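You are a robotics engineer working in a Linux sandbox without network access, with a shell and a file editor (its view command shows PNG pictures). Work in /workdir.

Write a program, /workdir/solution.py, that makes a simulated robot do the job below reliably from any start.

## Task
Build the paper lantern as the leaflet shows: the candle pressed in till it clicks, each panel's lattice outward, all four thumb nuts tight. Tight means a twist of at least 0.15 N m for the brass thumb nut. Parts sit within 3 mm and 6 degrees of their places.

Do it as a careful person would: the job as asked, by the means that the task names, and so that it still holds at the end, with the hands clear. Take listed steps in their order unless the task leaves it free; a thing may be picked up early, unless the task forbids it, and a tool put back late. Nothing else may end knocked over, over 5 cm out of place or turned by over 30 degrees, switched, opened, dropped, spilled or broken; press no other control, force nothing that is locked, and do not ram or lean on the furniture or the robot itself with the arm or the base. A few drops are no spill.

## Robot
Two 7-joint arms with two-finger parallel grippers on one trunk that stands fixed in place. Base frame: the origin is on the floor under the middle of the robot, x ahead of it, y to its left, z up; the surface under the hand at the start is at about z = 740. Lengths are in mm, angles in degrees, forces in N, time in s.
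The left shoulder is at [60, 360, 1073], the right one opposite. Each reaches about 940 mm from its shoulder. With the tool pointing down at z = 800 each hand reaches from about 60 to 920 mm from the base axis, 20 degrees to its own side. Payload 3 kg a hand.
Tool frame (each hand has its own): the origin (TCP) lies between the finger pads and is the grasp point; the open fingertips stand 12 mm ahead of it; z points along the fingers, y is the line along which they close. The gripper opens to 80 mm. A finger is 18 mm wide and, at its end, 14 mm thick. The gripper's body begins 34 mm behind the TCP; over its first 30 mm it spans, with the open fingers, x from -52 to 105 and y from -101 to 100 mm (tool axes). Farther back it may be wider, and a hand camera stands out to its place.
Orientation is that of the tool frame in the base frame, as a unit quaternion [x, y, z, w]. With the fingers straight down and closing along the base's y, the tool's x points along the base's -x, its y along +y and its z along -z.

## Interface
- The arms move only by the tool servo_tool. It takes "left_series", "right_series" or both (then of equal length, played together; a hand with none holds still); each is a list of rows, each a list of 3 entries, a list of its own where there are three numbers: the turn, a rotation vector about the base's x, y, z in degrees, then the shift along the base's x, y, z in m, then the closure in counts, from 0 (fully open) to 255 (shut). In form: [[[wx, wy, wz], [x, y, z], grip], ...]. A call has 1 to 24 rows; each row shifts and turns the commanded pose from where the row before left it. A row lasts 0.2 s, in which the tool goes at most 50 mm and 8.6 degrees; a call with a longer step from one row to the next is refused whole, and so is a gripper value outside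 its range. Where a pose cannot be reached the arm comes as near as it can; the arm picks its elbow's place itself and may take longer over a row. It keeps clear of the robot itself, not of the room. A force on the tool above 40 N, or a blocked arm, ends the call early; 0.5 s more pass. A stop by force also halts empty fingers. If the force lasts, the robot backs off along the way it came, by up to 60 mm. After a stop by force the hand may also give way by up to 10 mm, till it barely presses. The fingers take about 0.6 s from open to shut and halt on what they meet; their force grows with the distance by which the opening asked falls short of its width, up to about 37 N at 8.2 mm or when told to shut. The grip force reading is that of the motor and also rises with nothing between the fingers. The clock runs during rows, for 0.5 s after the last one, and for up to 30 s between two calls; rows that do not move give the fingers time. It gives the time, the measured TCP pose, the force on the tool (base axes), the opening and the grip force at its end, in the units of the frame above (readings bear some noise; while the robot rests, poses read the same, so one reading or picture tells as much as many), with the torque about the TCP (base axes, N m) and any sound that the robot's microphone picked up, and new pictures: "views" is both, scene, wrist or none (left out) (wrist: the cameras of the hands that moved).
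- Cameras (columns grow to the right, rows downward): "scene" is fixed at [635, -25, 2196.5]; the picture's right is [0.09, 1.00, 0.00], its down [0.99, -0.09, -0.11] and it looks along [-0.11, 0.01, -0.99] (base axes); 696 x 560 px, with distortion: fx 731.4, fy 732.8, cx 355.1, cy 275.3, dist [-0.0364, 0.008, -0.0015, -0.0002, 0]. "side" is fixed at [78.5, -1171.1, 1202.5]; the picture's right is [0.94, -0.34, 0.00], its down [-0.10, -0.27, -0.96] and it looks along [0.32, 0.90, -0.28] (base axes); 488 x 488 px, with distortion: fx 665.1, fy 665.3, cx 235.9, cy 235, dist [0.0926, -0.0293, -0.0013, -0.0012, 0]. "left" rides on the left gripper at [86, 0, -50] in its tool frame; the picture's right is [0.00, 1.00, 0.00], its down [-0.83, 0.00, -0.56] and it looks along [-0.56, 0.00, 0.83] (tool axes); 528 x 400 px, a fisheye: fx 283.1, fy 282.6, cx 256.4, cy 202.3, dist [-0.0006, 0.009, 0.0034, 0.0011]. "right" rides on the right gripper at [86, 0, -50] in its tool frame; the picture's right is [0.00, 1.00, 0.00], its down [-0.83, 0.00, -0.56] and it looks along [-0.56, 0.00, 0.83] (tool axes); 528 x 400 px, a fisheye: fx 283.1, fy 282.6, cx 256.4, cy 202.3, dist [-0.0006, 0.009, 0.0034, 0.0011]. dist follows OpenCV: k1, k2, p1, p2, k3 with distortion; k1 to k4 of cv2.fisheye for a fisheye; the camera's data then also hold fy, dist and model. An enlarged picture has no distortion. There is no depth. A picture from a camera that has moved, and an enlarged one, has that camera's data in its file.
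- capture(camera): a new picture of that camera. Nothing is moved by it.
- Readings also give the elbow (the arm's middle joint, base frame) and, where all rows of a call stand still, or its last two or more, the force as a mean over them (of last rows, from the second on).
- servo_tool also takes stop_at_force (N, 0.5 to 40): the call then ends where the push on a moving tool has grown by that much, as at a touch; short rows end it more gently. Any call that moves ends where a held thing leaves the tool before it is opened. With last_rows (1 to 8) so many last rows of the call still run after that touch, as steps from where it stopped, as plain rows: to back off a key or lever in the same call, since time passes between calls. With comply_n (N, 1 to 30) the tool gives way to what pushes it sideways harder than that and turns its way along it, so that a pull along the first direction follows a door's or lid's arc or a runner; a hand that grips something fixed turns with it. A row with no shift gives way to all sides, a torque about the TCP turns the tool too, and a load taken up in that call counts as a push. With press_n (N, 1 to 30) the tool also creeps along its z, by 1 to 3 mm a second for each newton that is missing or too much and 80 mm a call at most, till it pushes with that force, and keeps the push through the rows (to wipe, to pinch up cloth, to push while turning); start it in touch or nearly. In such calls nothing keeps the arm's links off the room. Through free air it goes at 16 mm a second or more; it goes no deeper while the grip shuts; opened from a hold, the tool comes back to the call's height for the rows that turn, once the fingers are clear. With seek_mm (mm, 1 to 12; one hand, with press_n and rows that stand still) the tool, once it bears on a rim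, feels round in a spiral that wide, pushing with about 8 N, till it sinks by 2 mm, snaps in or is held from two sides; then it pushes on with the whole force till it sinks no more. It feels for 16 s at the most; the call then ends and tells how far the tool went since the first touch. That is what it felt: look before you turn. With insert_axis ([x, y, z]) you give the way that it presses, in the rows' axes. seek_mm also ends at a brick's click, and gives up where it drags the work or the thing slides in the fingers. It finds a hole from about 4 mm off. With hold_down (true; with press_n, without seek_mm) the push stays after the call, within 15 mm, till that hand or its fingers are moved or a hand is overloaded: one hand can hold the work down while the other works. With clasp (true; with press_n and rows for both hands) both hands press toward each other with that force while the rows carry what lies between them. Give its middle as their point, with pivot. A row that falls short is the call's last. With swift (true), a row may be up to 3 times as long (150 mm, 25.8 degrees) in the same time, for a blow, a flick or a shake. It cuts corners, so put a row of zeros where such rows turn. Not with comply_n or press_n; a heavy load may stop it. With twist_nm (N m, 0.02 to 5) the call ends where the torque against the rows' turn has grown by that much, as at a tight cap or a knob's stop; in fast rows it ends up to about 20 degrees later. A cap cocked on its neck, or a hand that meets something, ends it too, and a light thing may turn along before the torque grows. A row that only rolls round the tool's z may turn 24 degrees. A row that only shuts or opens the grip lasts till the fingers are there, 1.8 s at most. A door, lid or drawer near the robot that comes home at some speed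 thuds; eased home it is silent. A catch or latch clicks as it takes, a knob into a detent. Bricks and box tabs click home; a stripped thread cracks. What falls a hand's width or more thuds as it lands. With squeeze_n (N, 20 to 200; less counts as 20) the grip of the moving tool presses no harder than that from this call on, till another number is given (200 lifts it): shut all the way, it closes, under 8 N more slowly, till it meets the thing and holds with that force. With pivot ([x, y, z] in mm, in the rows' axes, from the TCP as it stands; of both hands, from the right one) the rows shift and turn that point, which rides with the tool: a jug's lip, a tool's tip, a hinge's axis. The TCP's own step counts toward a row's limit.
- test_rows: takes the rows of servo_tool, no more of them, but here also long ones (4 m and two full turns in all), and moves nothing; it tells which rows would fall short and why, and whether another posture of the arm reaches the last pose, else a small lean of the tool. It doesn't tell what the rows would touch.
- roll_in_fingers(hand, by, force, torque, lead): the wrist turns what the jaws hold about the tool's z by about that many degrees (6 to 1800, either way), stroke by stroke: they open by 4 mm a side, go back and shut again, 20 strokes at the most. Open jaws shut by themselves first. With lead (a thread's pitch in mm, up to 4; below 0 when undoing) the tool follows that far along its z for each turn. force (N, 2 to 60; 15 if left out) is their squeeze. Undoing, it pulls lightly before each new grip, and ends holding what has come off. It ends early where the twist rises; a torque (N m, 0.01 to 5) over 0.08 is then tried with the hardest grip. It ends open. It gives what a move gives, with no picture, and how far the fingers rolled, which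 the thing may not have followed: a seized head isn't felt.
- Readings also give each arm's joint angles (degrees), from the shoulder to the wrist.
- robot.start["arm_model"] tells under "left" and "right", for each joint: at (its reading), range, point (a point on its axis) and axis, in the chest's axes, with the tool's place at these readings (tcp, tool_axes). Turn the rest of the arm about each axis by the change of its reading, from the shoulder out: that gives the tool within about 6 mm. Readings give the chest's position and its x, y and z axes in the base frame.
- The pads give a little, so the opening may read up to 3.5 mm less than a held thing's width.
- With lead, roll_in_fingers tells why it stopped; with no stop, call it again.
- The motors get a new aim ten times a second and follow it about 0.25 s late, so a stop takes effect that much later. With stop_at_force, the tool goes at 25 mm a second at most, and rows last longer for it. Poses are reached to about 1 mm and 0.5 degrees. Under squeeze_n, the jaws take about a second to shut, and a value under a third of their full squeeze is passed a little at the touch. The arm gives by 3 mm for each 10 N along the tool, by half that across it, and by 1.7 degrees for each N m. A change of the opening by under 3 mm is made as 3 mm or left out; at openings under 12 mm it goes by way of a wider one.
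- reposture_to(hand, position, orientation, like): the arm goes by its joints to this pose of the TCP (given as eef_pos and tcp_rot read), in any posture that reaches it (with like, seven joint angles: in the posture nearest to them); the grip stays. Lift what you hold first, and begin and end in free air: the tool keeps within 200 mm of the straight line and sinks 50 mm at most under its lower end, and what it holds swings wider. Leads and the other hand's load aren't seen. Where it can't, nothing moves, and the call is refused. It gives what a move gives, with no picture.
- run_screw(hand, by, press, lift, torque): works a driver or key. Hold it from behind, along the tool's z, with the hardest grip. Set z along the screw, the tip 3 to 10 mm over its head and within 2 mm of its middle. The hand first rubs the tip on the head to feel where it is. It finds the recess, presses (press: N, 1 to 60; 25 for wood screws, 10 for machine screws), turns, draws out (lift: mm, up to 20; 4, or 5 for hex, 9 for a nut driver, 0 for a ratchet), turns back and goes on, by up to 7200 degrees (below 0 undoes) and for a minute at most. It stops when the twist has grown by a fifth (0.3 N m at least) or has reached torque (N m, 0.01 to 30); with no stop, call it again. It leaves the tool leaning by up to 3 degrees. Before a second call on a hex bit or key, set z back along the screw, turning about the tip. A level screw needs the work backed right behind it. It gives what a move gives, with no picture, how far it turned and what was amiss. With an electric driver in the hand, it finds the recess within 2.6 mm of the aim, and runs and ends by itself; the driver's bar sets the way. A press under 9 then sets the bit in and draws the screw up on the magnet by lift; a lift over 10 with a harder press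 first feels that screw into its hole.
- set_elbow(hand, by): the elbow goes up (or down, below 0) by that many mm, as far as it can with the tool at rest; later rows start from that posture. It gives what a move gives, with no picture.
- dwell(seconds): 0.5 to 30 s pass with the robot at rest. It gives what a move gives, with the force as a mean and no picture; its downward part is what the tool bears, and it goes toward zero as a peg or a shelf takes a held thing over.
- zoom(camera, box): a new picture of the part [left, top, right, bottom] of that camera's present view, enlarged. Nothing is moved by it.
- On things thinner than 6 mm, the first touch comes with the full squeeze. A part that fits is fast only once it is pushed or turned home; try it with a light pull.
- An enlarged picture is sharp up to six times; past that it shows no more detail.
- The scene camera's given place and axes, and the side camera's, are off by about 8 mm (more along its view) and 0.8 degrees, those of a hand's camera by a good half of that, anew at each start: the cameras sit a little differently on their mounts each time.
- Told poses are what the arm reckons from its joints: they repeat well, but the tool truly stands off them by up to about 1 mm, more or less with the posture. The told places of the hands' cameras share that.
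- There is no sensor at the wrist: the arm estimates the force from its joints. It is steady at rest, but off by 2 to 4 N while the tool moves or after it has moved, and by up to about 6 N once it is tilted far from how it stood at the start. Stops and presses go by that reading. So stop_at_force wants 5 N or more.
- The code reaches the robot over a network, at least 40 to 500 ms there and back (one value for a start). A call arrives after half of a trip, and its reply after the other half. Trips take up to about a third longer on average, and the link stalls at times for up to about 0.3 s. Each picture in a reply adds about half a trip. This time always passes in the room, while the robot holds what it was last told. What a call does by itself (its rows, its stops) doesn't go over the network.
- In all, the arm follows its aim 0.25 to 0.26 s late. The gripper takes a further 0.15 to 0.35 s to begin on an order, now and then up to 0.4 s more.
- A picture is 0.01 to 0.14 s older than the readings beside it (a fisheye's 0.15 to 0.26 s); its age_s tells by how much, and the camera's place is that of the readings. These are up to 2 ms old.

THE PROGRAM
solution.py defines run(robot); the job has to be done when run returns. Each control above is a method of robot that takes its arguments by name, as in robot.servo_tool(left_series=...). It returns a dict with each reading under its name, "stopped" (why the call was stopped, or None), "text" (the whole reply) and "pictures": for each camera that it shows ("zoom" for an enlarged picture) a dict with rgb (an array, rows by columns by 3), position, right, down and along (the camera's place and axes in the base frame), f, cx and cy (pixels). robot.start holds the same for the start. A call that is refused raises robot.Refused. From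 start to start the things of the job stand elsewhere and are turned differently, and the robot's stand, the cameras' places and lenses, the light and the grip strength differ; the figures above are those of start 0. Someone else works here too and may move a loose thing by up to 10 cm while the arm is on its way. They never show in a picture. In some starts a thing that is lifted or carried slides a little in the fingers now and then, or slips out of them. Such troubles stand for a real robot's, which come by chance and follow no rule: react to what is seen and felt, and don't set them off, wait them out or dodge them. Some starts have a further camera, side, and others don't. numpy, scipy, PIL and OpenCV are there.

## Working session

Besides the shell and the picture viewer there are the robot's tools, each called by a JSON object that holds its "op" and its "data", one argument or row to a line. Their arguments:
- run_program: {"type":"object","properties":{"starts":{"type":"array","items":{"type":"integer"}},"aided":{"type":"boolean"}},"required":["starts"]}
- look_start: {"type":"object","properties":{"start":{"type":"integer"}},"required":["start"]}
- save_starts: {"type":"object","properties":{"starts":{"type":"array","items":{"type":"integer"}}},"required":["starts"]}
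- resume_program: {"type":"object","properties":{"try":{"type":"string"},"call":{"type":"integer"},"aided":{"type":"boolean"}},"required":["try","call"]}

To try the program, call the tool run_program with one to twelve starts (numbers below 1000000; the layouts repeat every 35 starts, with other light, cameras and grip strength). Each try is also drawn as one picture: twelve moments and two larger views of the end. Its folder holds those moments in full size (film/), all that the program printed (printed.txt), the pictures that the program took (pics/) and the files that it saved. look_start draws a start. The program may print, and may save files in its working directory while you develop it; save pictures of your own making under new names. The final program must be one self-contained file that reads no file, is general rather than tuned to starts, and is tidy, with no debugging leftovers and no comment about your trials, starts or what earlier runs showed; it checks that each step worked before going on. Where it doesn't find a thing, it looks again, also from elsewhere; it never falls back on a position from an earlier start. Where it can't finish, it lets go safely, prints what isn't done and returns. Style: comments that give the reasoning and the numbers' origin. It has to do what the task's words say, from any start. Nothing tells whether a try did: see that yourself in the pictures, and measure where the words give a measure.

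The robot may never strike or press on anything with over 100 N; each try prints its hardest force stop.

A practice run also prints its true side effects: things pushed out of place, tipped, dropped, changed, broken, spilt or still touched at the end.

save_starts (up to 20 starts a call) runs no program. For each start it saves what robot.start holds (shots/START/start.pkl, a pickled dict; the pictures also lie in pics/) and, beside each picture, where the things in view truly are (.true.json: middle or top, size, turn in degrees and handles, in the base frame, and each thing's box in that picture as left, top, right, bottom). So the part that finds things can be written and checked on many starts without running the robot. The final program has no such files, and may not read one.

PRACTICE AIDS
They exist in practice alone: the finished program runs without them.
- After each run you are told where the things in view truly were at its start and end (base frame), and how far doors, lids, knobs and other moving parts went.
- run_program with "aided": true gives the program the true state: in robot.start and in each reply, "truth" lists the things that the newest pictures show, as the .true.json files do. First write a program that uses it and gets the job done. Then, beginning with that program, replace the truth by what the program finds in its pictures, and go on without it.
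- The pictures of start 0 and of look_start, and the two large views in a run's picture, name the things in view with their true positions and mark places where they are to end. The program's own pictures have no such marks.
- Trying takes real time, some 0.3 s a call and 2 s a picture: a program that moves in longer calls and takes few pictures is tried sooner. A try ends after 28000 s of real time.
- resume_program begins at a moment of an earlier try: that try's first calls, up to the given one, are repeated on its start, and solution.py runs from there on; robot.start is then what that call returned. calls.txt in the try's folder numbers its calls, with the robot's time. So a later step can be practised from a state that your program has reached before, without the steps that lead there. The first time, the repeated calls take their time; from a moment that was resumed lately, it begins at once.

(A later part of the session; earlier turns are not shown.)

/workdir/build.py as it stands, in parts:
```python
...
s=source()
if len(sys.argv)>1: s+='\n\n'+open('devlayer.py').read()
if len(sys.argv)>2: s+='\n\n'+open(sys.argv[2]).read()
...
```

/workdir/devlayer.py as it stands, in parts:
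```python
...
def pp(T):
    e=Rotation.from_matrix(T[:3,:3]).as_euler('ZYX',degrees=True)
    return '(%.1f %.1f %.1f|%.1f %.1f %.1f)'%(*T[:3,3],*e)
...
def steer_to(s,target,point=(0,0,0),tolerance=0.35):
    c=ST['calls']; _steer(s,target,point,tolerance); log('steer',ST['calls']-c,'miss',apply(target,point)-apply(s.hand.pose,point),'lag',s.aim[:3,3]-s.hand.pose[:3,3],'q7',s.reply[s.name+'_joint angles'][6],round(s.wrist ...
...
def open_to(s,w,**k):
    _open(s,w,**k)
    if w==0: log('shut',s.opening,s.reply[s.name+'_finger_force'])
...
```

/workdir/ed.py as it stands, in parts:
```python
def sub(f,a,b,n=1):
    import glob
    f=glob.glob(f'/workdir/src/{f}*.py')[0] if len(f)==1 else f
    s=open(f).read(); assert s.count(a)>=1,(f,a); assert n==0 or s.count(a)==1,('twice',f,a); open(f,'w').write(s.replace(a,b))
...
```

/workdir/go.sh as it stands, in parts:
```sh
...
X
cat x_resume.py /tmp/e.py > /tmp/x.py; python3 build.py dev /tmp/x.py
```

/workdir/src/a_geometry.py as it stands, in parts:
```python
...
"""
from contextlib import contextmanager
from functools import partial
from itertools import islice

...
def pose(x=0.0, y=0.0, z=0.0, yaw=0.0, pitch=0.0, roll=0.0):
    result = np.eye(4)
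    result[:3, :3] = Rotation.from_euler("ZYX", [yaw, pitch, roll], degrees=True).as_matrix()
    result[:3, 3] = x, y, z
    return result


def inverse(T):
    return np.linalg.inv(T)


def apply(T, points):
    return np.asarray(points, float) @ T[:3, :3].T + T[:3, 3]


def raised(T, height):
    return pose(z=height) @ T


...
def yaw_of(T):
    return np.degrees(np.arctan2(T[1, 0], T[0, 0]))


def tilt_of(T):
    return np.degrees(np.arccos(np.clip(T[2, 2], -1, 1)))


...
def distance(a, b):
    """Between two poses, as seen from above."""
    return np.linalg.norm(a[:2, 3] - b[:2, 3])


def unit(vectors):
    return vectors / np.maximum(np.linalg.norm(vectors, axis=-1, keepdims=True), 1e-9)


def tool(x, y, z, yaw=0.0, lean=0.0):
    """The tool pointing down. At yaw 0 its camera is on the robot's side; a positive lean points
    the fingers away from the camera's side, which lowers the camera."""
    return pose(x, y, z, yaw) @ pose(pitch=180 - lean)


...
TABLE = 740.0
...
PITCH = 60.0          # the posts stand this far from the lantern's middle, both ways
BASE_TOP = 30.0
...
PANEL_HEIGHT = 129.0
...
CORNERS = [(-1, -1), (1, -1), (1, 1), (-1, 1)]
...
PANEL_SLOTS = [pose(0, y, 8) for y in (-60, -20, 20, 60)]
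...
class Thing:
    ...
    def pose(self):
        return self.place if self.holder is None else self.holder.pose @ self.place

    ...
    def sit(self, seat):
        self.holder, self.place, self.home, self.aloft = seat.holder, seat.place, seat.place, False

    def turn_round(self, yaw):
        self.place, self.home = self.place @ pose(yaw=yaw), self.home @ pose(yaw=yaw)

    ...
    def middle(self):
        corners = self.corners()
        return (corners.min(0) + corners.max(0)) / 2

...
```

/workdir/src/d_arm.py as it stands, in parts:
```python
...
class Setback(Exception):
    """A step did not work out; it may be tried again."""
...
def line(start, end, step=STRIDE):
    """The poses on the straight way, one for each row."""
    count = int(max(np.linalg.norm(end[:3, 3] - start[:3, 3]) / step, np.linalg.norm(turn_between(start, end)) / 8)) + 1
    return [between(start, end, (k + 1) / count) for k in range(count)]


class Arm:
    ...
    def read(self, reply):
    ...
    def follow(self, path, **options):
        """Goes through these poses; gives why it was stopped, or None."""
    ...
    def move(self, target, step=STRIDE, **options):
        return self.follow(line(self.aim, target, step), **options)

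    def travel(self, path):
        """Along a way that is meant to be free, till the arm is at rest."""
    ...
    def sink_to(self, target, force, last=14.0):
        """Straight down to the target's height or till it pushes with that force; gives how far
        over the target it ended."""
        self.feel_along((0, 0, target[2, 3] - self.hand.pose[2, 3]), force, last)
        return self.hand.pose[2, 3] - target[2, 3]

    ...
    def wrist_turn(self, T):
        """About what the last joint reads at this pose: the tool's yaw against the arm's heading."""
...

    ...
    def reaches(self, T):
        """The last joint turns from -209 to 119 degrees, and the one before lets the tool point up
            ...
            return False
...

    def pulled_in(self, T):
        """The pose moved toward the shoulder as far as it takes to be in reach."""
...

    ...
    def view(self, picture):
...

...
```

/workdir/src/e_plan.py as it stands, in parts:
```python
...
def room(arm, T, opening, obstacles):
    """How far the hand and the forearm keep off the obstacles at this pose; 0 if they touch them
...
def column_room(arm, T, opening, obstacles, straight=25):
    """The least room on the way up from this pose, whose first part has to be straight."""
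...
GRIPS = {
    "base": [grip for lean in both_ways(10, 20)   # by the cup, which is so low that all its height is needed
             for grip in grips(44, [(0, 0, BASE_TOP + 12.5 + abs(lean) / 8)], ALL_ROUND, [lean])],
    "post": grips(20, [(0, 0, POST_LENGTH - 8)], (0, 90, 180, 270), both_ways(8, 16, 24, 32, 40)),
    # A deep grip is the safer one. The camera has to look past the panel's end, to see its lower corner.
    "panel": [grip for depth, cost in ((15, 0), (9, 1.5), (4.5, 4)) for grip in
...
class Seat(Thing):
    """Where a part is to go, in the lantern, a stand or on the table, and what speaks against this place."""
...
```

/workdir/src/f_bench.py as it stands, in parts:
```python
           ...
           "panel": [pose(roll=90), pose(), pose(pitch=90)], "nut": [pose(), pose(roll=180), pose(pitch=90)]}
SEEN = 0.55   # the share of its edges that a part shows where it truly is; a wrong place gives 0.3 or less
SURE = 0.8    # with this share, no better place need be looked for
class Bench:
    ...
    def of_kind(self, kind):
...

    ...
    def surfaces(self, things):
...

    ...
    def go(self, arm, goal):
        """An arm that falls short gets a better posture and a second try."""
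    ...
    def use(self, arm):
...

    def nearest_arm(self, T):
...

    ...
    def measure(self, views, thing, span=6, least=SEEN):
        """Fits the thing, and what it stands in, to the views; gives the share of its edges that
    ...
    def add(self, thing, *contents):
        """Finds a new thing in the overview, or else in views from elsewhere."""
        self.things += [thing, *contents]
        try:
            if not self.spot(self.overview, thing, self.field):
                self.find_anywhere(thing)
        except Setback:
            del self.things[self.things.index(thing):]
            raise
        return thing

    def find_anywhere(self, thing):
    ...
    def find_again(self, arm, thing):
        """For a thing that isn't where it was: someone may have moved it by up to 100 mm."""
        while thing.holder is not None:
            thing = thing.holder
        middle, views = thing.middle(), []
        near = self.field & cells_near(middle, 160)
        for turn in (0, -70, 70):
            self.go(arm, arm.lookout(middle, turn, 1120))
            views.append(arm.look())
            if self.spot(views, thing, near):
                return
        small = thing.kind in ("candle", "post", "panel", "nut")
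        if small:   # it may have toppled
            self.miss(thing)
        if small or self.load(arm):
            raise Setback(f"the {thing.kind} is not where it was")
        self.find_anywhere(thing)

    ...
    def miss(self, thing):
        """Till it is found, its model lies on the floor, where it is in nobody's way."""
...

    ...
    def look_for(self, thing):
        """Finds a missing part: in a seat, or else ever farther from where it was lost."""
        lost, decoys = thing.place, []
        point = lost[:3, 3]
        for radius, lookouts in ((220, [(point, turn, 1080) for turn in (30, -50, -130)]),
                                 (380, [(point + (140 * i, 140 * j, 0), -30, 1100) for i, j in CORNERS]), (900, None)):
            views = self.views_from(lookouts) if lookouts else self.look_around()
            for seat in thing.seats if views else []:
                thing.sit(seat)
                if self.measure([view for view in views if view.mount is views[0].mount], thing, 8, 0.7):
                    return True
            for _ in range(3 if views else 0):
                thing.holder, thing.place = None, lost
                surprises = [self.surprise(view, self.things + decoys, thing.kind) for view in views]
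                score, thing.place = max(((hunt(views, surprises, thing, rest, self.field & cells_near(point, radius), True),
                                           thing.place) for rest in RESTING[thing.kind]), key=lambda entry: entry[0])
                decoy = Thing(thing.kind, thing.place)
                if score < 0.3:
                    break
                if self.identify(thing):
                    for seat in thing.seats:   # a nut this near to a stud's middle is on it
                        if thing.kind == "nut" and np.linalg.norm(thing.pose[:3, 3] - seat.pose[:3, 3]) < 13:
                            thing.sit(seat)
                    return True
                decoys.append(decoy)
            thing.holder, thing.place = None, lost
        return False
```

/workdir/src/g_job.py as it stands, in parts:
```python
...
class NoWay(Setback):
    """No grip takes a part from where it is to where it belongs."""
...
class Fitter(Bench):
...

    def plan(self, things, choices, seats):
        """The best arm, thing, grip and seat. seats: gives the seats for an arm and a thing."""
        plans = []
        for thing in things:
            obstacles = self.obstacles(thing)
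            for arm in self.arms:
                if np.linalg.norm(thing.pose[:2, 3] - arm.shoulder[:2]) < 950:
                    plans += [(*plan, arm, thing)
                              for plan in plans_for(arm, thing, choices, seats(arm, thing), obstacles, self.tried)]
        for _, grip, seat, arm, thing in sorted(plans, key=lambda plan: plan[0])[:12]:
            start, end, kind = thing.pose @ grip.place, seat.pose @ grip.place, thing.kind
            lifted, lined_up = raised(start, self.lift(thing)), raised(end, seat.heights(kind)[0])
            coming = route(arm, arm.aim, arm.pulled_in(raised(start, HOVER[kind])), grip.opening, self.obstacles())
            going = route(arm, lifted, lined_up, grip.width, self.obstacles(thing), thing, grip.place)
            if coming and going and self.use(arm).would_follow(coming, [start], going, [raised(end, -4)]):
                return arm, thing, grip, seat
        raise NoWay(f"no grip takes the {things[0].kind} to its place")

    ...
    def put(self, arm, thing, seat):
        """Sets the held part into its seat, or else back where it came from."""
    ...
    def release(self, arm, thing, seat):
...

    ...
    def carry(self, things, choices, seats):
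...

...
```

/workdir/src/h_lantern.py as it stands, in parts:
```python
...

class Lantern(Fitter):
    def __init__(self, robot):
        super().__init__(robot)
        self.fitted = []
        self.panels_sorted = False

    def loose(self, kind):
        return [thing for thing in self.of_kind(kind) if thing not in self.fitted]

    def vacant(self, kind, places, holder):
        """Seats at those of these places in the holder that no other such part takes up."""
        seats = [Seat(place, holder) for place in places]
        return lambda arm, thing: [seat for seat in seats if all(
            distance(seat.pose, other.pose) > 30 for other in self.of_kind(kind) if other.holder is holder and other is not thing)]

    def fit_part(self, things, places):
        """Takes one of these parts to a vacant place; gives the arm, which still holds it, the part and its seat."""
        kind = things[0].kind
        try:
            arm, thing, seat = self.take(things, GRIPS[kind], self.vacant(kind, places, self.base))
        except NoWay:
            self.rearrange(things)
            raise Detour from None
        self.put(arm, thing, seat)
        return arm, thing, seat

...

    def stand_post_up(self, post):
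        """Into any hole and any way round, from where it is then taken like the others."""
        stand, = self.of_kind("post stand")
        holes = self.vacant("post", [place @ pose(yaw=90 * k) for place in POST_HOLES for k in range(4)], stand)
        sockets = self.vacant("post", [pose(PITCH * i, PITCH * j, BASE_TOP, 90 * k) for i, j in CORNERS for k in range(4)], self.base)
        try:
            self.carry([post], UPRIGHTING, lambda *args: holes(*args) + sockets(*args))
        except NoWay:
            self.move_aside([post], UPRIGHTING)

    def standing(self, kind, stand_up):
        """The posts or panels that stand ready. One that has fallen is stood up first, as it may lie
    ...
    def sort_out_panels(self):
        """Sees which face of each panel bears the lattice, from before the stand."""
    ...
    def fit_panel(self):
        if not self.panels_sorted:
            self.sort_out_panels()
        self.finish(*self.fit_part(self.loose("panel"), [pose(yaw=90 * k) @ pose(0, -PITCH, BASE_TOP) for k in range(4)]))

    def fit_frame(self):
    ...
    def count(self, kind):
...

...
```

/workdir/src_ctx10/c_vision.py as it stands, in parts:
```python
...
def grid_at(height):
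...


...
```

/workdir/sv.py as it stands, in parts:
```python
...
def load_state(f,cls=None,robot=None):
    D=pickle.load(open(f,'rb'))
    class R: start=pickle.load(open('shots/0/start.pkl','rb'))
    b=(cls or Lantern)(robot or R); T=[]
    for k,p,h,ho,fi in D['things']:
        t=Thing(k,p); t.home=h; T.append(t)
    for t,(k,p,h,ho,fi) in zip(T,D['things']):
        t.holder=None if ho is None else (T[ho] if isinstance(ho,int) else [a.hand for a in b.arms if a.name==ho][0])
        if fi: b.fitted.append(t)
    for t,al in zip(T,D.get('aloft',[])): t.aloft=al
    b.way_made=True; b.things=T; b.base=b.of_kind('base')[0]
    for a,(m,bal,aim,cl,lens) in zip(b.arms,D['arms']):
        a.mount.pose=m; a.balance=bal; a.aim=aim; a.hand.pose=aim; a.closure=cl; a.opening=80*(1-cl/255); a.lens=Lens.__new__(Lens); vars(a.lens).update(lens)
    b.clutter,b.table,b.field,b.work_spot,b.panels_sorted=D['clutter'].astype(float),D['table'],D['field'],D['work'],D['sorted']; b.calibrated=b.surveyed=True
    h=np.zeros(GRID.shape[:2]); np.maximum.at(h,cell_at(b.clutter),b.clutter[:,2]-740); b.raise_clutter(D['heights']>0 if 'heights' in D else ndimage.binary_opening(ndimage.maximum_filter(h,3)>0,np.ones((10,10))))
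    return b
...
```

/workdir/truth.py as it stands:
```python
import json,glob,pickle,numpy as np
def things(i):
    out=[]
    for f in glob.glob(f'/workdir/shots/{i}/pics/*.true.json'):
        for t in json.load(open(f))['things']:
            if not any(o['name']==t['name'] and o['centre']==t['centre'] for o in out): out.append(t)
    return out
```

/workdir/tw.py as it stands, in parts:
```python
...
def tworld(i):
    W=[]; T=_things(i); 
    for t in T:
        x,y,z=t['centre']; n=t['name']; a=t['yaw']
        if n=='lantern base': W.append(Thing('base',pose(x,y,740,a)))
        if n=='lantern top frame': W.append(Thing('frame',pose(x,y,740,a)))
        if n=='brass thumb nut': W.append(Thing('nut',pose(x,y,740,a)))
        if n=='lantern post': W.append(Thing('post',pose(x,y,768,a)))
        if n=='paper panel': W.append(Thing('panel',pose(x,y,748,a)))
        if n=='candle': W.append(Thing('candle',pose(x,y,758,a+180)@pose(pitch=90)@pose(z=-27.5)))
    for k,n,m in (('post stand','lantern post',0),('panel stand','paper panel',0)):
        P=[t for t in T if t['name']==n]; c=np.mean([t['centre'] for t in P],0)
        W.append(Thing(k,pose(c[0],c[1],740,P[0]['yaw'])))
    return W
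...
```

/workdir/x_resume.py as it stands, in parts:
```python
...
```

```bash
cd /workdir; git mv 2>/dev/null; mv src/h_lantern.py src/i_lantern.py; cat dev.py | head -12; cat > src/h_flat.py <<'E'
# ---------------------------------------------------------------------------------------------
# Picking up a panel that lies flat
# ---------------------------------------------------------------------------------------------
# It is wider than the fingers open. So it is shoved over the table till a short edge lies at
# something that can back it; a pad then pushes the opposite edge and takes it up with it.
# A patch is the level pose under a panel's middle, with its x along the panel's length.

HALF_PANEL = np.array([PANEL_HEIGHT / 2, 54.5])
SHOVE_OPENING, SCOOP_OPENING = 40.0, 70.0
SHOVE_RADIUS = 90.0   # before fingers that far apart, a panel follows curves of 60 mm and more
SCOOP_GRIPS = [grip for grip in GRIPS["panel"] if grip.place[2, 2] < -0.999 and grip.place[2, 3] == PANEL_HEIGHT - 15]
# The pad's tip, out from the backing and over the table, and the tool's slant. At first the backing
# is driven off by a few mm, so that friction holds the edge; from a slant of 30 degrees on, the
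# edge rests on the pad. At the end the fingers stand as they do for a grip.
SCOOP = [(PANEL_HEIGHT - 5, 2.4, 5), (PANEL_HEIGHT - 9, 6.2, 12), (PANEL_HEIGHT - 13, 12, 22),
         (PANEL_HEIGHT - 17, 20, 30), (76, 68, 32)]


def patch_of(panel):
    across, along = panel.pose[:3, 0], panel.pose[:3, 2]
    yaw = np.degrees(np.arctan2(along[1], along[0]) if abs(along[2]) < abs(across[2]) else np.arctan2(across[0], -across[1]))
    return pose(*panel.middle()[:2], TABLE, yaw)


def shoves(patch, points, turns):
    """The ways (edge, patches) in which a panel can be shoved past these points: by which edge,
    round a curve and then straight on. One that lies on something must not get farther onto it."""
    for edge in (0, 90, 180, 270):
        start, half = patch @ pose(yaw=edge), (HALF_PANEL if edge % 180 == 0 else HALF_PANEL[::-1]) - 1.5

        def overlaps(T, runs):
            x, y, _ = apply(inverse(T), points).T
            return (np.abs(x[np.abs(y) < half[1], None] - runs) < half[0]).sum(0)

        most, runs = 1.2 * overlaps(start, [0])[0], np.arange(0, 250, 8)
        for side in (-1, 1):
            centre, curve = pose(y=side * SHOVE_RADIUS), []
            for turn in range(0, 61, 5):
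                curve.append(start @ centre @ pose(yaw=side * turn) @ inverse(centre))
                counts = overlaps(curve[-1], runs)
                free = np.cumprod(counts <= most).sum()
                if not free:
                    break
                for k in {0, 5, 11, 18, free - 1} if turn in turns and (turn or side > 0) else []:
                    if k < free and counts[k] == 0 and k + turn > 0:
                        way = curve + [curve[-1] @ pose(run) for run in runs[1:k + 1]]
                        yield edge, [T @ pose(yaw=-edge) for T in way]


def scoop_ways(patch, backing):
    """The tool's way for each grip whose pad is opposite to where the panel meets the backing."""
    for end in (0, 180):
        x, y, _ = apply(inverse(patch @ pose(yaw=end)), backing).T
        ahead = (np.abs(y) < HALF_PANEL[1]) & (x > 0)
        nearest = x[ahead].min(initial=1e3)
        if nearest < HALF_PANEL[0] + 12:
            met, foot = -y[ahead & (x < nearest + 3)], patch @ pose(yaw=end) @ pose(nearest, yaw=180)
            for grip in SCOOP_GRIPS:
                if met.min() - 8 < grip.place[0, 3] < met.max() + 8:
                    hold = pose(-SCOOP_OPENING / 2, 0, 12 - grip.place[2, 3], 90) @ grip.place
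                    stations = [(nearest + HALF_PANEL[0] + 6, *SCOOP[0][1:]), *SCOOP]
                    yield grip, [foot @ pose(out, 0, up, pitch=slant) @ hold for out, up, slant in stations]


class Scooper(Fitter):
    def way_room(self, arm, way, opening, obstacles):
        """The least room for a hand that comes down, goes this way and rises again."""
        least = np.inf
        for T in way[::max(1, len(way) // 6)]:
            least = least and min(least, arm.reaches(T) and room(arm, T, opening, obstacles))
        return least and min(least, *(column_room(arm, T, opening, obstacles) for T in (way[0], way[-1])))

    def scoop_for(self, panel, patch, backing, holds, obstacles):
        """The arm, grip and way that scoop a panel up from this patch, or None. holds: the arms and
        grips with which it can be set down again."""
        options = [(self.tried.count((arm, panel, grip)) + grip.cost + abs(arm.wrist_turn(way[0]) + 45) / 200, arm, grip, way)
                   for grip, way in scoop_ways(patch, backing) for arm in self.arms if (arm, grip) in holds]
        return next((option[1:] for option in sorted(options, key=lambda option: option[0])
                     if self.way_room(option[1], option[3], SCOOP_OPENING, obstacles) > 2), None)

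    def hand_for(self, corners, edge, patches, obstacles):
        """The arm and the tool's way for a shove, or None. corners: the panel's, over its patch."""
        x, _, z = apply(pose(yaw=-edge), corners).T
        height = max(z[x < x.mean()].min() - 3, 1.1) + 12
        for offset, yaw, arm in product((0, -18, 18), (180, 0), self.arms[::-self.nearest_arm(patches[0]).side]):
            place = pose(yaw=edge) @ tool(x.min() - 9.5, offset, height, yaw)
            way = [patches[0] @ pose(yaw=edge) @ pose(-5, yaw=-edge) @ place] + [patch @ place for patch in patches]
            if self.way_room(arm, way, SHOVE_OPENING, obstacles) > 1:
                return arm, way
        return None

    def first_shove(self, panel, can_scoop, obstacles):
        """Of up to three shoves after which the panel can be scooped up: the arm, its way, and the
        patch where the first ends. The search goes on from the patches that lie most freely."""
        start = patch_of(panel)
        points = np.r_[obstacles, grid_at(TABLE)[ndimage.binary_dilation(self.table) & ~self.table]]
        points = points[np.linalg.norm(points[:, :2] - start[:2, 3], axis=1) < 550]
        flat = np.array([(*HALF_PANEL * corner, 0) for corner in CORNERS])
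        states, seen = [(start, apply(inverse(start), panel.corners()), None)], set()
        for _ in range(3):
            moves = [(state, *shove) for state in states for shove in shoves(state[0], points, range(0, 61, 5))]
            for (_, corners, first), edge, patches in sorted(moves, key=lambda move: len(move[2])):
                hand = can_scoop(patches[-1]) and self.hand_for(corners, edge, patches, obstacles)
                if hand:
                    return first or (*hand, patches[-1])
            states = []
            for (_, corners, first), edge, patches in sorted(moves, key=lambda move: -cdist([move[2][-1][:3, 3]], points).min()):
                key = (*np.round(patches[-1][:2, 3] / 35), round(yaw_of(patches[-1]) / 25))
                hand = len(states) < 40 and key not in seen and self.hand_for(corners, edge, patches, obstacles)
                if hand:
                    seen.add(key)
                    states.append((patches[-1], flat, first or (*hand, patches[-1])))
        raise NoWay("the fallen panel can't be got at")

    def skim(self, arm, way, opening, gap):
        """Feels for the table, then goes the way with the fingertips that far over it; tells whether
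        it came to its end."""
        self.use(arm).open_to(opening)
        self.go(arm, arm.pulled_in(raised(way[0], 45)))
        arm.steer_to(raised(way[0], 14), tolerance=0.7)
        rise = max(arm.sink_to(raised(way[0], -4), 6) - 4 + gap, -1.0)
        if rise > 3:
            return False
        way = [arm.aim] + [raised(T, rise) for T in way]
        return not arm.follow([T for a, b in zip(way, way[1:]) for T in line(a, b, 5)], stop_at_force=18)

    def stand_panel_up(self, panel):
        """Into a slot of its stand, or one shove nearer to that."""
        stand, = self.of_kind("panel stand")
        slots = self.vacant("panel", [place @ pose(yaw=yaw) for place in PANEL_SLOTS for yaw in (0, 180)], stand)
        if tilt_of(panel.pose) > 90:   # it is the same either end up
            panel.place = panel.place @ pose(z=PANEL_HEIGHT, pitch=180)
        if tilt_of(panel.pose) < 55:
            with suppress(NoWay):
                self.carry([panel], GRIPS["panel"], slots)
                return
        obstacles = self.obstacles(panel)
        holds = {(arm, grip): seat for arm in self.arms for grip in SCOOP_GRIPS for seat in slots(arm, panel)
                 if column_room(arm, seat.pose @ grip.place, grip.opening, obstacles) > 0}
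        # The stands must end within 50 mm of where they were.
        backing = self.surfaces([thing for thing in self.things if thing.kind in ("base", "frame")
                                 or (thing.kind.endswith("stand") and distance(thing.pose, thing.home) < 25)])
        can_scoop = partial(self.scoop_for, panel, backing=backing[backing[:, 2] < TABLE + 4], holds=holds, obstacles=obstacles)
        scoop = None if panel.aloft or tilt_of(panel.pose) < 55 else can_scoop(patch_of(panel))
        if scoop:
            self.scoop_up(panel, *scoop, holds[scoop[:2]])
            return
        arm, way, end = self.first_shove(panel, can_scoop, obstacles)
        self.miss(panel)
        panel.place = pose(*end[:2, 3])
        self.skim(arm, way, SHOVE_OPENING, 1.2)
        arm.travel(line(arm.aim, pose(*-4 * unit(way[-1][:3, 3] - way[-2][:3, 3])) @ arm.aim))

    def scoop_up(self, panel, arm, grip, way, seat):
        self.tried.append((arm, panel, grip))
        lattice_up = panel.pose[2, 1] < 0
        self.miss(panel)
        if self.skim(arm, way, SCOOP_OPENING, 0.4):
            arm.open_to(0, squeeze_n=200)
        if not 2.5 < arm.opening < grip.width + 3.5:
            arm.open_to(SCOOP_OPENING)
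            raise Setback("the fallen panel did not come up")
        panel.holder, panel.place, panel.aloft = arm.hand, inverse(grip.place), False
        if lattice_up != (panel.pose[2, 1] < 0):
            panel.turn_round(180)
            seat = Seat(seat.place @ pose(yaw=180), seat.holder)
        self.grip, self.origin, panel.seats = grip, seat, [seat]
        arm.travel(line(arm.aim, arm.aim @ pose(z=-25), 8))
        self.put(arm, panel, seat)
        self.release(arm, panel, seat)
E
python3 - <<'E'
from ed import *
import re
s=open('src/i_lantern.py').read()
i=s.index('    def vacant('); j=s.index('    def fit_part(')
v=s[i:j]; open('src/i_lantern.py','w').write(s[:i]+s[j:])
sub('g','    def plan(self, things, choices, seats):',v+'    def plan(self, things, choices, seats):')
sub('i','class Lantern(Fitter):','class Lantern(Scooper):')
sub('a','from contextlib import contextmanager','from contextlib import contextmanager, suppress')
sub('a','from itertools import islice','from itertools import islice, product')
sub('i','self.fit_part(self.loose("panel"), [pose(yaw=90 * k) @ pose(0, -PITCH, BASE_TOP) for k in range(4)]))','self.fit_part(self.standing("panel", self.stand_panel_up), places))')
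sub('i','''            self.sort_out_panels()
''','''            self.sort_out_panels()
        places = [pose(yaw=90 * k) @ pose(0, -PITCH, BASE_TOP) for k in range(4)]
''')
sub('f','''            del self.things[self.things.index(thing):]
            raise
''','''            del self.things[self.things.index(thing):]
            raise
        thing.home = thing.place
''')
sub('f','''            for seat in thing.seats if views else []:
                thing.sit(seat)
                if self.measure([view for view in views if view.mount is views[0].mount], thing, 8, 0.7):
''','''            alike = [view for view in views if view.mount is views[0].mount]
            for other in self.things if views and radius < 300 else []:   # what is near may have been shifted
                if other.kind in LARGE and other.holder is None and other is not thing and distance(other.pose, lost) < 300:
                    self.measure(alike, other, 14, 0.7)
            for seat in thing.seats if views else []:
                thing.sit(seat)
                if self.measure(alike, thing, 8, 0.7):
''')
sub('f','SEEN = 0.55 ','LARGE = ("base", "frame", "post stand", "panel stand")\nSEEN = 0.55 ')
sub('f','''small = thing.kind in ("candle", "post", "panel", "nut")''','small = thing.kind not in LARGE')
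sub('devlayer.py',"stand_post_up ","stand_post_up stand_panel_up scoop_up first_shove skim ")
for f in('sv.py','x_resume.py'):
    sub(f,"    b.way_made=True;","    for t in T:\n        if t.holder is None: t.home=t.place\n    b.way_made=True;")
E
cat > t_fl.py <<'E'
# offline: plan the recovery of a flat panel
from sv import *
import tw
for f in sys.argv[1:]:
    b=load_state(f); p=[p for p in b.of_kind('panel') if p.holder is None][0]; p.aloft=abs(tilt_of(p.pose)-90)>1 or p.pose[2,3]>745
    b.use=lambda a:a
    for a in b.arms: a.would_follow=lambda *x:True
    def skim(arm,way,o,g): print(' shove',arm.name,pp(way[0]),pp(way[-1]),len(way)); return True
    b.skim=skim; b.scoop_up=lambda p,arm,grip,way,seat: (print(' scoop',arm.name,pp(grip.place),pp(way[0]),pp(way[-1])),b.fitted.append(p))
    for a in b.arms: a.travel=lambda x:None
    fs=b.first_shove; E=[]
    def first(*a): r=fs(*a); E.append(r[2]); return r
    b.first_shove=first
    for k in range(5):
        t=time.time(); print(f,pp(patch_of(p)),p.aloft); b.stand_panel_up(p); print('  %.1fs'%(time.time()-t))
        if p in b.fitted: break
        p.place=E[-1]@pose(-64.5,0,2.25,90,0,90); p.aloft=False
E
python3 t_fl.py runs/042_start22/flat.pkl runs/044_start85/step364.pkl
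```

```text
import glob,json,pickle,sys,cv2,numpy as np
def source(parts='abcdefgh'):
    return '\n\n'.join(open(f).read().rstrip('\n')+'\n' for f in sorted(glob.glob('/workdir/src/*.py')) if f.split('/')[-1][0] in parts)
def loadpic(f):
    f=f[:-4] if f.endswith('.png') else f
    p=json.load(open(f+'.json')); p={k:(np.array(v) if isinstance(v,list) else v) for k,v in p.items()}
    p['rgb']=cv2.imread(f+'.png')[:,:,::-1].copy(); return pTraceback (most recent call last):
  File "/workdir/t_fl.py", line 5, in <module>
    b=load_state(f); p=[p for p in b.of_kind('panel') if p.holder is None][0]; p.aloft=abs(tilt_of(p.pose)-90)>1 or p.pose[2,3]>745
  File "/workdir/sv.py", line 20, in load_state
    b=(cls or Lantern)(robot or R); T=[]
              ^^^^^^^
NameError: name 'Lantern' is not defined
```

```bash
cd /workdir && ls && cat dev.py && wc -l src/* && cp -r src src_ctx11
```

```text
build.py
cam.py
dev.py
devlayer.py
e1.py
e10.py
e11.py
e12.py
e13.py
e2.py
e20.py
e21.py
e22.py
e3.py
e4.py
e5.py
e6.py
e7.py
e8.py
e9.py
ed.py
exp.py
explib.py
go.sh
leaf.pkl
lg.sh
lib0.py
m.png
mont.py
o1.txt
pics
runs
shots
solution.py
src
src_ctx10
src_ctx5
src_ctx7
src_ctx8
src_ctx9
start0
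sv.py
t1.py
t_cl.py
t_d2.py
t_d3.py
t_d4.py
t_dbg.py
t_e.py
t_fing.py
t_fing2.py
t_fl.py
t_h.py
t_lay.py
t_leaf.py
t_n.py
t_nut.py
t_plan.py
t_reach.py
t_srch.py
t_st.py
t_survey.py
t_sv.py
t_x.py
truth.py
tw.py
view
x_resume.py
x_survey.py
import glob,json,pickle,sys,cv2,numpy as np
def source(parts='abcdefgh'):
    return '\n\n'.join(open(f).read().rstrip('\n')+'\n' for f in sorted(glob.glob('/workdir/src/*.py')) if f.split('/')[-1][0] in parts)
def loadpic(f):
    f=f[:-4] if f.endswith('.png') else f
    p=json.load(open(f+'.json')); p={k:(np.array(v) if isinstance(v,list) else v) for k,v in p.items()}
    p['rgb']=cv2.imread(f+'.png')[:,:,::-1].copy(); return p
   229 src/a_geometry.py
   153 src/b_camera.py
   326 src/c_vision.py
   249 src/d_arm.py
   205 src/e_plan.py
   402 src/f_bench.py
   531 src/g_job.py
   170 src/h_flat.py
   318 src/i_lantern.py
  2583 total
```

```bash
cd /workdir && cat src/h_flat.py && cat t_fl.py && cat tw.py | head -40
```

```text
# ---------------------------------------------------------------------------------------------
# Picking up a panel that lies flat
# ---------------------------------------------------------------------------------------------
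# It is wider than the fingers open. So it is shoved over the table till a short edge lies at
# something that can back it; a pad then pushes the opposite edge and takes it up with it.
# A patch is the level pose under a panel's middle, with its x along the panel's length.

HALF_PANEL = np.array([PANEL_HEIGHT / 2, 54.5])
SHOVE_OPENING, SCOOP_OPENING = 40.0, 70.0
SHOVE_RADIUS = 90.0   # before fingers that far apart, a panel follows curves of 60 mm and more
SCOOP_GRIPS = [grip for grip in GRIPS["panel"] if grip.place[2, 2] < -0.999 and grip.place[2, 3] == PANEL_HEIGHT - 15]
# The pad's tip, out from the backing and over the table, and the tool's slant. At first the backing
# is driven off by a few mm, so that friction holds the edge; from a slant of 30 degrees on, the
# edge rests on the pad. At the end the fingers stand as they do for a grip.
SCOOP = [(PANEL_HEIGHT - 5, 2.4, 5), (PANEL_HEIGHT - 9, 6.2, 12), (PANEL_HEIGHT - 13, 12, 22),
         (PANEL_HEIGHT - 17, 20, 30), (76, 68, 32)]


def patch_of(panel):
    across, along = panel.pose[:3, 0], panel.pose[:3, 2]
    yaw = np.degrees(np.arctan2(along[1], along[0]) if abs(along[2]) < abs(across[2]) else np.arctan2(across[0], -across[1]))
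    return pose(*panel.middle()[:2], TABLE, yaw)


def shoves(patch, points, turns):
    """The ways (edge, patches) in which a panel can be shoved past these points: by which edge,
    round a curve and then straight on. One that lies on something must not get farther onto it."""
    for edge in (0, 90, 180, 270):
        start, half = patch @ pose(yaw=edge), (HALF_PANEL if edge % 180 == 0 else HALF_PANEL[::-1]) - 1.5

        def overlaps(T, runs):
            x, y, _ = apply(inverse(T), points).T
            return (np.abs(x[np.abs(y) < half[1], None] - runs) < half[0]).sum(0)

        most, runs = 1.2 * overlaps(start, [0])[0], np.arange(0, 250, 8)
        for side in (-1, 1):
            centre, curve = pose(y=side * SHOVE_RADIUS), []
            for turn in range(0, 61, 5):
                curve.append(start @ centre @ pose(yaw=side * turn) @ inverse(centre))
                counts = overlaps(curve[-1], runs)
                free = np.cumprod(counts <= most).sum()
                if not free:
                    break
                for k in {0, 5, 11, 18, free - 1} if turn in turns and (turn or side > 0) else []:
                    if k < free and counts[k] == 0 and k + turn > 0:
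                        way = curve + [curve[-1] @ pose(run) for run in runs[1:k + 1]]
                        yield edge, [T @ pose(yaw=-edge) for T in way]


def scoop_ways(patch, backing):
    """The tool's way for each grip whose pad is opposite to where the panel meets the backing."""
    for end in (0, 180):
        x, y, _ = apply(inverse(patch @ pose(yaw=end)), backing).T
        ahead = (np.abs(y) < HALF_PANEL[1]) & (x > 0)
        nearest = x[ahead].min(initial=1e3)
        if nearest < HALF_PANEL[0] + 12:
            met, foot = -y[ahead & (x < nearest + 3)], patch @ pose(yaw=end) @ pose(nearest, yaw=180)
            for grip in SCOOP_GRIPS:
                if met.min() - 8 < grip.place[0, 3] < met.max() + 8:
                    hold = pose(-SCOOP_OPENING / 2, 0, 12 - grip.place[2, 3], 90) @ grip.place
                    stations = [(nearest + HALF_PANEL[0] + 6, *SCOOP[0][1:]), *SCOOP]
                    yield grip, [foot @ pose(out, 0, up, pitch=slant) @ hold for out, up, slant in stations]


class Scooper(Fitter):
    def way_room(self, arm, way, opening, obstacles):
        """The least room for a hand that comes down, goes this way and rises again."""
        least = np.inf
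        for T in way[::max(1, len(way) // 6)]:
            least = least and min(least, arm.reaches(T) and room(arm, T, opening, obstacles))
        return least and min(least, *(column_room(arm, T, opening, obstacles) for T in (way[0], way[-1])))

    def scoop_for(self, panel, patch, backing, holds, obstacles):
        """The arm, grip and way that scoop a panel up from this patch, or None. holds: the arms and
        grips with which it can be set down again."""
        options = [(self.tried.count((arm, panel, grip)) + grip.cost + abs(arm.wrist_turn(way[0]) + 45) / 200, arm, grip, way)
                   for grip, way in scoop_ways(patch, backing) for arm in self.arms if (arm, grip) in holds]
        return next((option[1:] for option in sorted(options, key=lambda option: option[0])
                     if self.way_room(option[1], option[3], SCOOP_OPENING, obstacles) > 2), None)

    def hand_for(self, corners, edge, patches, obstacles):
        """The arm and the tool's way for a shove, or None. corners: the panel's, over its patch."""
        x, _, z = apply(pose(yaw=-edge), corners).T
        height = max(z[x < x.mean()].min() - 3, 1.1) + 12
        for offset, yaw, arm in product((0, -18, 18), (180, 0), self.arms[::-self.nearest_arm(patches[0]).side]):
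            place = pose(yaw=edge) @ tool(x.min() - 9.5, offset, height, yaw)
            way = [patches[0] @ pose(yaw=edge) @ pose(-5, yaw=-edge) @ place] + [patch @ place for patch in patches]
            if self.way_room(arm, way, SHOVE_OPENING, obstacles) > 1:
                return arm, way
        return None

    def first_shove(self, panel, can_scoop, obstacles):
        """Of up to three shoves after which the panel can be scooped up: the arm, its way, and the
        patch where the first ends. The search goes on from the patches that lie most freely."""
        start = patch_of(panel)
        points = np.r_[obstacles, grid_at(TABLE)[ndimage.binary_dilation(self.table) & ~self.table]]
        points = points[np.linalg.norm(points[:, :2] - start[:2, 3], axis=1) < 550]
        flat = np.array([(*HALF_PANEL * corner, 0) for corner in CORNERS])
        states, seen = [(start, apply(inverse(start), panel.corners()), None)], set()
        for _ in range(3):
            moves = [(state, *shove) for state in states for shove in shoves(state[0], points, range(0, 61, 5))]
            for (_, corners, first), edge, patches in sorted(moves, key=lambda move: len(move[2])):
                hand = can_scoop(patches[-1]) and self.hand_for(corners, edge, patches, obstacles)
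                if hand:
                    return first or (*hand, patches[-1])
            states = []
            for (_, corners, first), edge, patches in sorted(moves, key=lambda move: -cdist([move[2][-1][:3, 3]], points).min()):
                key = (*np.round(patches[-1][:2, 3] / 35), round(yaw_of(patches[-1]) / 25))
                hand = len(states) < 40 and key not in seen and self.hand_for(corners, edge, patches, obstacles)
                if hand:
                    seen.add(key)
                    states.append((patches[-1], flat, first or (*hand, patches[-1])))
        raise NoWay("the fallen panel can't be got at")

    def skim(self, arm, way, opening, gap):
        """Feels for the table, then goes the way with the fingertips that far over it; tells whether
        it came to its end."""
        self.use(arm).open_to(opening)
        self.go(arm, arm.pulled_in(raised(way[0], 45)))
        arm.steer_to(raised(way[0], 14), tolerance=0.7)
        rise = max(arm.sink_to(raised(way[0], -4), 6) - 4 + gap, -1.0)
        if rise > 3:
            return False
        way = [arm.aim] + [raised(T, rise) for T in way]
        return not arm.follow([T for a, b in zip(way, way[1:]) for T in line(a, b, 5)], stop_at_force=18)

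    def stand_panel_up(self, panel):
        """Into a slot of its stand, or one shove nearer to that."""
        stand, = self.of_kind("panel stand")
        slots = self.vacant("panel", [place @ pose(yaw=yaw) for place in PANEL_SLOTS for yaw in (0, 180)], stand)
        if tilt_of(panel.pose) > 90:   # it is the same either end up
            panel.place = panel.place @ pose(z=PANEL_HEIGHT, pitch=180)
        if tilt_of(panel.pose) < 55:
            with suppress(NoWay):
                self.carry([panel], GRIPS["panel"], slots)
                return
        obstacles = self.obstacles(panel)
        holds = {(arm, grip): seat for arm in self.arms for grip in SCOOP_GRIPS for seat in slots(arm, panel)
                 if column_room(arm, seat.pose @ grip.place, grip.opening, obstacles) > 0}
        # The stands must end within 50 mm of where they were.
        backing = self.surfaces([thing for thing in self.things if thing.kind in ("base", "frame")
                                 or (thing.kind.endswith("stand") and distance(thing.pose, thing.home) < 25)])
        can_scoop = partial(self.scoop_for, panel, backing=backing[backing[:, 2] < TABLE + 4], holds=holds, obstacles=obstacles)
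        scoop = None if panel.aloft or tilt_of(panel.pose) < 55 else can_scoop(patch_of(panel))
        if scoop:
            self.scoop_up(panel, *scoop, holds[scoop[:2]])
            return
        arm, way, end = self.first_shove(panel, can_scoop, obstacles)
        self.miss(panel)
        panel.place = pose(*end[:2, 3])
        self.skim(arm, way, SHOVE_OPENING, 1.2)
        arm.travel(line(arm.aim, pose(*-4 * unit(way[-1][:3, 3] - way[-2][:3, 3])) @ arm.aim))

    def scoop_up(self, panel, arm, grip, way, seat):
        self.tried.append((arm, panel, grip))
        lattice_up = panel.pose[2, 1] < 0
        self.miss(panel)
        if self.skim(arm, way, SCOOP_OPENING, 0.4):
            arm.open_to(0, squeeze_n=200)
        if not 2.5 < arm.opening < grip.width + 3.5:
            arm.open_to(SCOOP_OPENING)
            raise Setback("the fallen panel did not come up")
        panel.holder, panel.place, panel.aloft = arm.hand, inverse(grip.place), False
        if lattice_up != (panel.pose[2, 1] < 0):
            panel.turn_round(180)
            seat = Seat(seat.place @ pose(yaw=180), seat.holder)
        self.grip, self.origin, panel.seats = grip, seat, [seat]
        arm.travel(line(arm.aim, arm.aim @ pose(z=-25), 8))
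        self.put(arm, panel, seat)
        self.release(arm, panel, seat)
# offline: plan the recovery of a flat panel
from sv import *
import tw
for f in sys.argv[1:]:
    b=load_state(f); p=[p for p in b.of_kind('panel') if p.holder is None][0]; p.aloft=abs(tilt_of(p.pose)-90)>1 or p.pose[2,3]>745
    b.use=lambda a:a
    for a in b.arms: a.would_follow=lambda *x:True
    def skim(arm,way,o,g): print(' shove',arm.name,pp(way[0]),pp(way[-1]),len(way)); return True
    b.skim=skim; b.scoop_up=lambda p,arm,grip,way,seat: (print(' scoop',arm.name,pp(grip.place),pp(way[0]),pp(way[-1])),b.fitted.append(p))
    for a in b.arms: a.travel=lambda x:None
    fs=b.first_shove; E=[]
    def first(*a): r=fs(*a); E.append(r[2]); return r
    b.first_shove=first
    for k in range(5):
        t=time.time(); print(f,pp(patch_of(p)),p.aloft); b.stand_panel_up(p); print('  %.1fs'%(time.time()-t))
        if p in b.fitted: break
        p.place=E[-1]@pose(-64.5,0,2.25,90,0,90); p.aloft=False
from dev import *
exec(source())
from truth import things as _things
def tworld(i):
    W=[]; T=_things(i); 
    for t in T:
        x,y,z=t['centre']; n=t['name']; a=t['yaw']
        if n=='lantern base': W.append(Thing('base',pose(x,y,740,a)))
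        if n=='lantern top frame': W.append(Thing('frame',pose(x,y,740,a)))
        if n=='brass thumb nut': W.append(Thing('nut',pose(x,y,740,a)))
        if n=='lantern post': W.append(Thing('post',pose(x,y,768,a)))
        if n=='paper panel': W.append(Thing('panel',pose(x,y,748,a)))
        if n=='candle': W.append(Thing('candle',pose(x,y,758,a+180)@pose(pitch=90)@pose(z=-27.5)))
    for k,n,m in (('post stand','lantern post',0),('panel stand','paper panel',0)):
        P=[t for t in T if t['name']==n]; c=np.mean([t['centre'] for t in P],0)
        W.append(Thing(k,pose(c[0],c[1],740,P[0]['yaw'])))
    return W
def draw(view,things,scale=1):
    im=np.clip(view.rgb,0,255).astype(np.uint8)[:,:,::-1].copy()
    if scale!=1: im=cv2.resize(im,None,fx=scale,fy=scale,interpolation=cv2.INTER_CUBIC)
    for t in things:
        T=t.pose; P=apply(T,np.concatenate([s.edge_points for s in t.solids])); G=np.concatenate([s.edge_tangents for s in t.solids])@T[:3,:3].T
        e=find_edges(view,P,G,things,0.8)
        if e is None: continue
        uv=(view.project(P[e[0]])+.5)*scale-.5
        for (u,v),w in zip(uv,e[4]): cv2.circle(im,(int(round(u)),int(round(v))),0 if scale*view.lens.focal[0]<700 else 1,(255,255,0) if w>0 else (255,0,255),-1)
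    return im
def mkgroup(kind):
    t=Thing(kind,pose(600,0,740)); g=[t]
    if kind=='post stand': g+=[Thing('post',pose(30*i,30*j,28),t) for i,j in CORNERS]
    if kind=='panel stand': g+=[Thing('panel',pose(0,y,8),t) for y in(-60,-20,20,60)]
    if kind=='candle': t.pose=pose(600,0,758,pitch=90)
    return g
```

```bash
cd /workdir && sed -i "s/parts='abcdefgh'/parts='abcdefghi'/" dev.py && cat sv.py && time python3 t_fl.py runs/042_start22/flat.pkl runs/044_start85/step364.pkl
```

```text
# offline survey replay helper
from tw import *
import tw,sys,os,re,time
np.set_printoptions(precision=2,suppress=True,linewidth=220)
def pp(T): return '(%.1f %.1f %.1f|%.2f %.2f %.2f)'%(*T[:3,3],*Rotation.from_matrix(T[:3,:3]).as_euler('xyz',degrees=True))
def replay(run,cls=None):
    i=int(run.split('start')[1]); fs=[f for f in sorted(glob.glob(f'runs/{run}/pics/*.png'),key=lambda f:int(f.split('/')[-1].split('_')[0])) if '/000_' not in f][:18]
    if run.startswith('027'): fs[4],fs[5]=fs[5],fs[4]; fs[10],fs[11]=fs[11],fs[10]
    class R: start=pickle.load(open(f'shots/{i%35}/start.pkl','rb'))
    b=(cls or Bench)(R); b.out=[]; b.go=lambda *a:None; b.find_again=lambda a,t: b.out.append('AGAIN '+t.kind)
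    def nowhere(t): raise Setback('no '+t.kind)
    b.find_anywhere=nowhere
    if int(run[:3])<30: b.look_around=lambda: [b.arms[k//2].look() for k in range(4)]
    for a in b.arms:
        a.look=lambda a=a: a.view(loadpic(fs.pop(0))); a.zoom=lambda *x,a=a: a.view(loadpic(fs.pop(0))); a.open_to=lambda w,a=a: setattr(a,'opening',w+.1)
    return b
def load_state(f,cls=None,robot=None):
    D=pickle.load(open(f,'rb'))
    class R: start=pickle.load(open('shots/0/start.pkl','rb'))
    b=(cls or Lantern)(robot or R); T=[]
    for k,p,h,ho,fi in D['things']:
        t=Thing(k,p); t.home=h; T.append(t)
    for t,(k,p,h,ho,fi) in zip(T,D['things']):
        t.holder=None if ho is None else (T[ho] if isinstance(ho,int) else [a.hand for a in b.arms if a.name==ho][0])
        if fi: b.fitted.append(t)
    for t,al in zip(T,D.get('aloft',[])): t.aloft=al
    for t in T:
        if t.holder is None: t.home=t.place
    b.way_made=True; b.things=T; b.base=b.of_kind('base')[0]
    for a,(m,bal,aim,cl,lens) in zip(b.arms,D['arms']):
        a.mount.pose=m; a.balance=bal; a.aim=aim; a.hand.pose=aim; a.closure=cl; a.opening=80*(1-cl/255); a.lens=Lens.__new__(Lens); vars(a.lens).update(lens)
    b.clutter,b.table,b.field,b.work_spot,b.panels_sorted=D['clutter'].astype(float),D['table'],D['field'],D['work'],D['sorted']; b.calibrated=b.surveyed=True
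    h=np.zeros(GRID.shape[:2]); np.maximum.at(h,cell_at(b.clutter),b.clutter[:,2]-740); b.raise_clutter(D['heights']>0 if 'heights' in D else ndimage.binary_opening(ndimage.maximum_filter(h,3)>0,np.ones((10,10))))
    return b
def pics_after(run,call):
    "picture files taken after this call, in order"
    C=[l.split() for l in open(f'runs/{run}/calls.txt')]; C=[int(c[0]) for c in C if c and c[-1] in('capture','zoom')]
    fs=[f for f in sorted(glob.glob(f'runs/{run}/pics/*.png'),key=lambda f:int(f.split('/')[-1].split('_')[0])) if '/000_' not in f]
    return [f for c,f in zip(C[::-1],fs[::-1]) if c>call][::-1]
runs/042_start22/flat.pkl (588.2 8.7 740.0|0.00 0.00 30.06) FalseTraceback (most recent call last):
  File "/workdir/t_fl.py", line 15, in <module>
    t=time.time(); print(f,pp(patch_of(p)),p.aloft); b.stand_panel_up(p); print('  %.1fs'%(time.time()-t))
                                                     ~~~~~~~~~~~~~~~~^^^
  File "<string>", line 2257, in stand_panel_up
  File "/workdir/t_fl.py", line 12, in first
    def first(*a): r=fs(*a); E.append(r[2]); return r
                     ~~^^^^
  File "<string>", line 2222, in first_shove
tw.NoWay: the fallen panel can't be got at

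real	0m9.096s
user	0m9.084s
sys	0m0.104s
```

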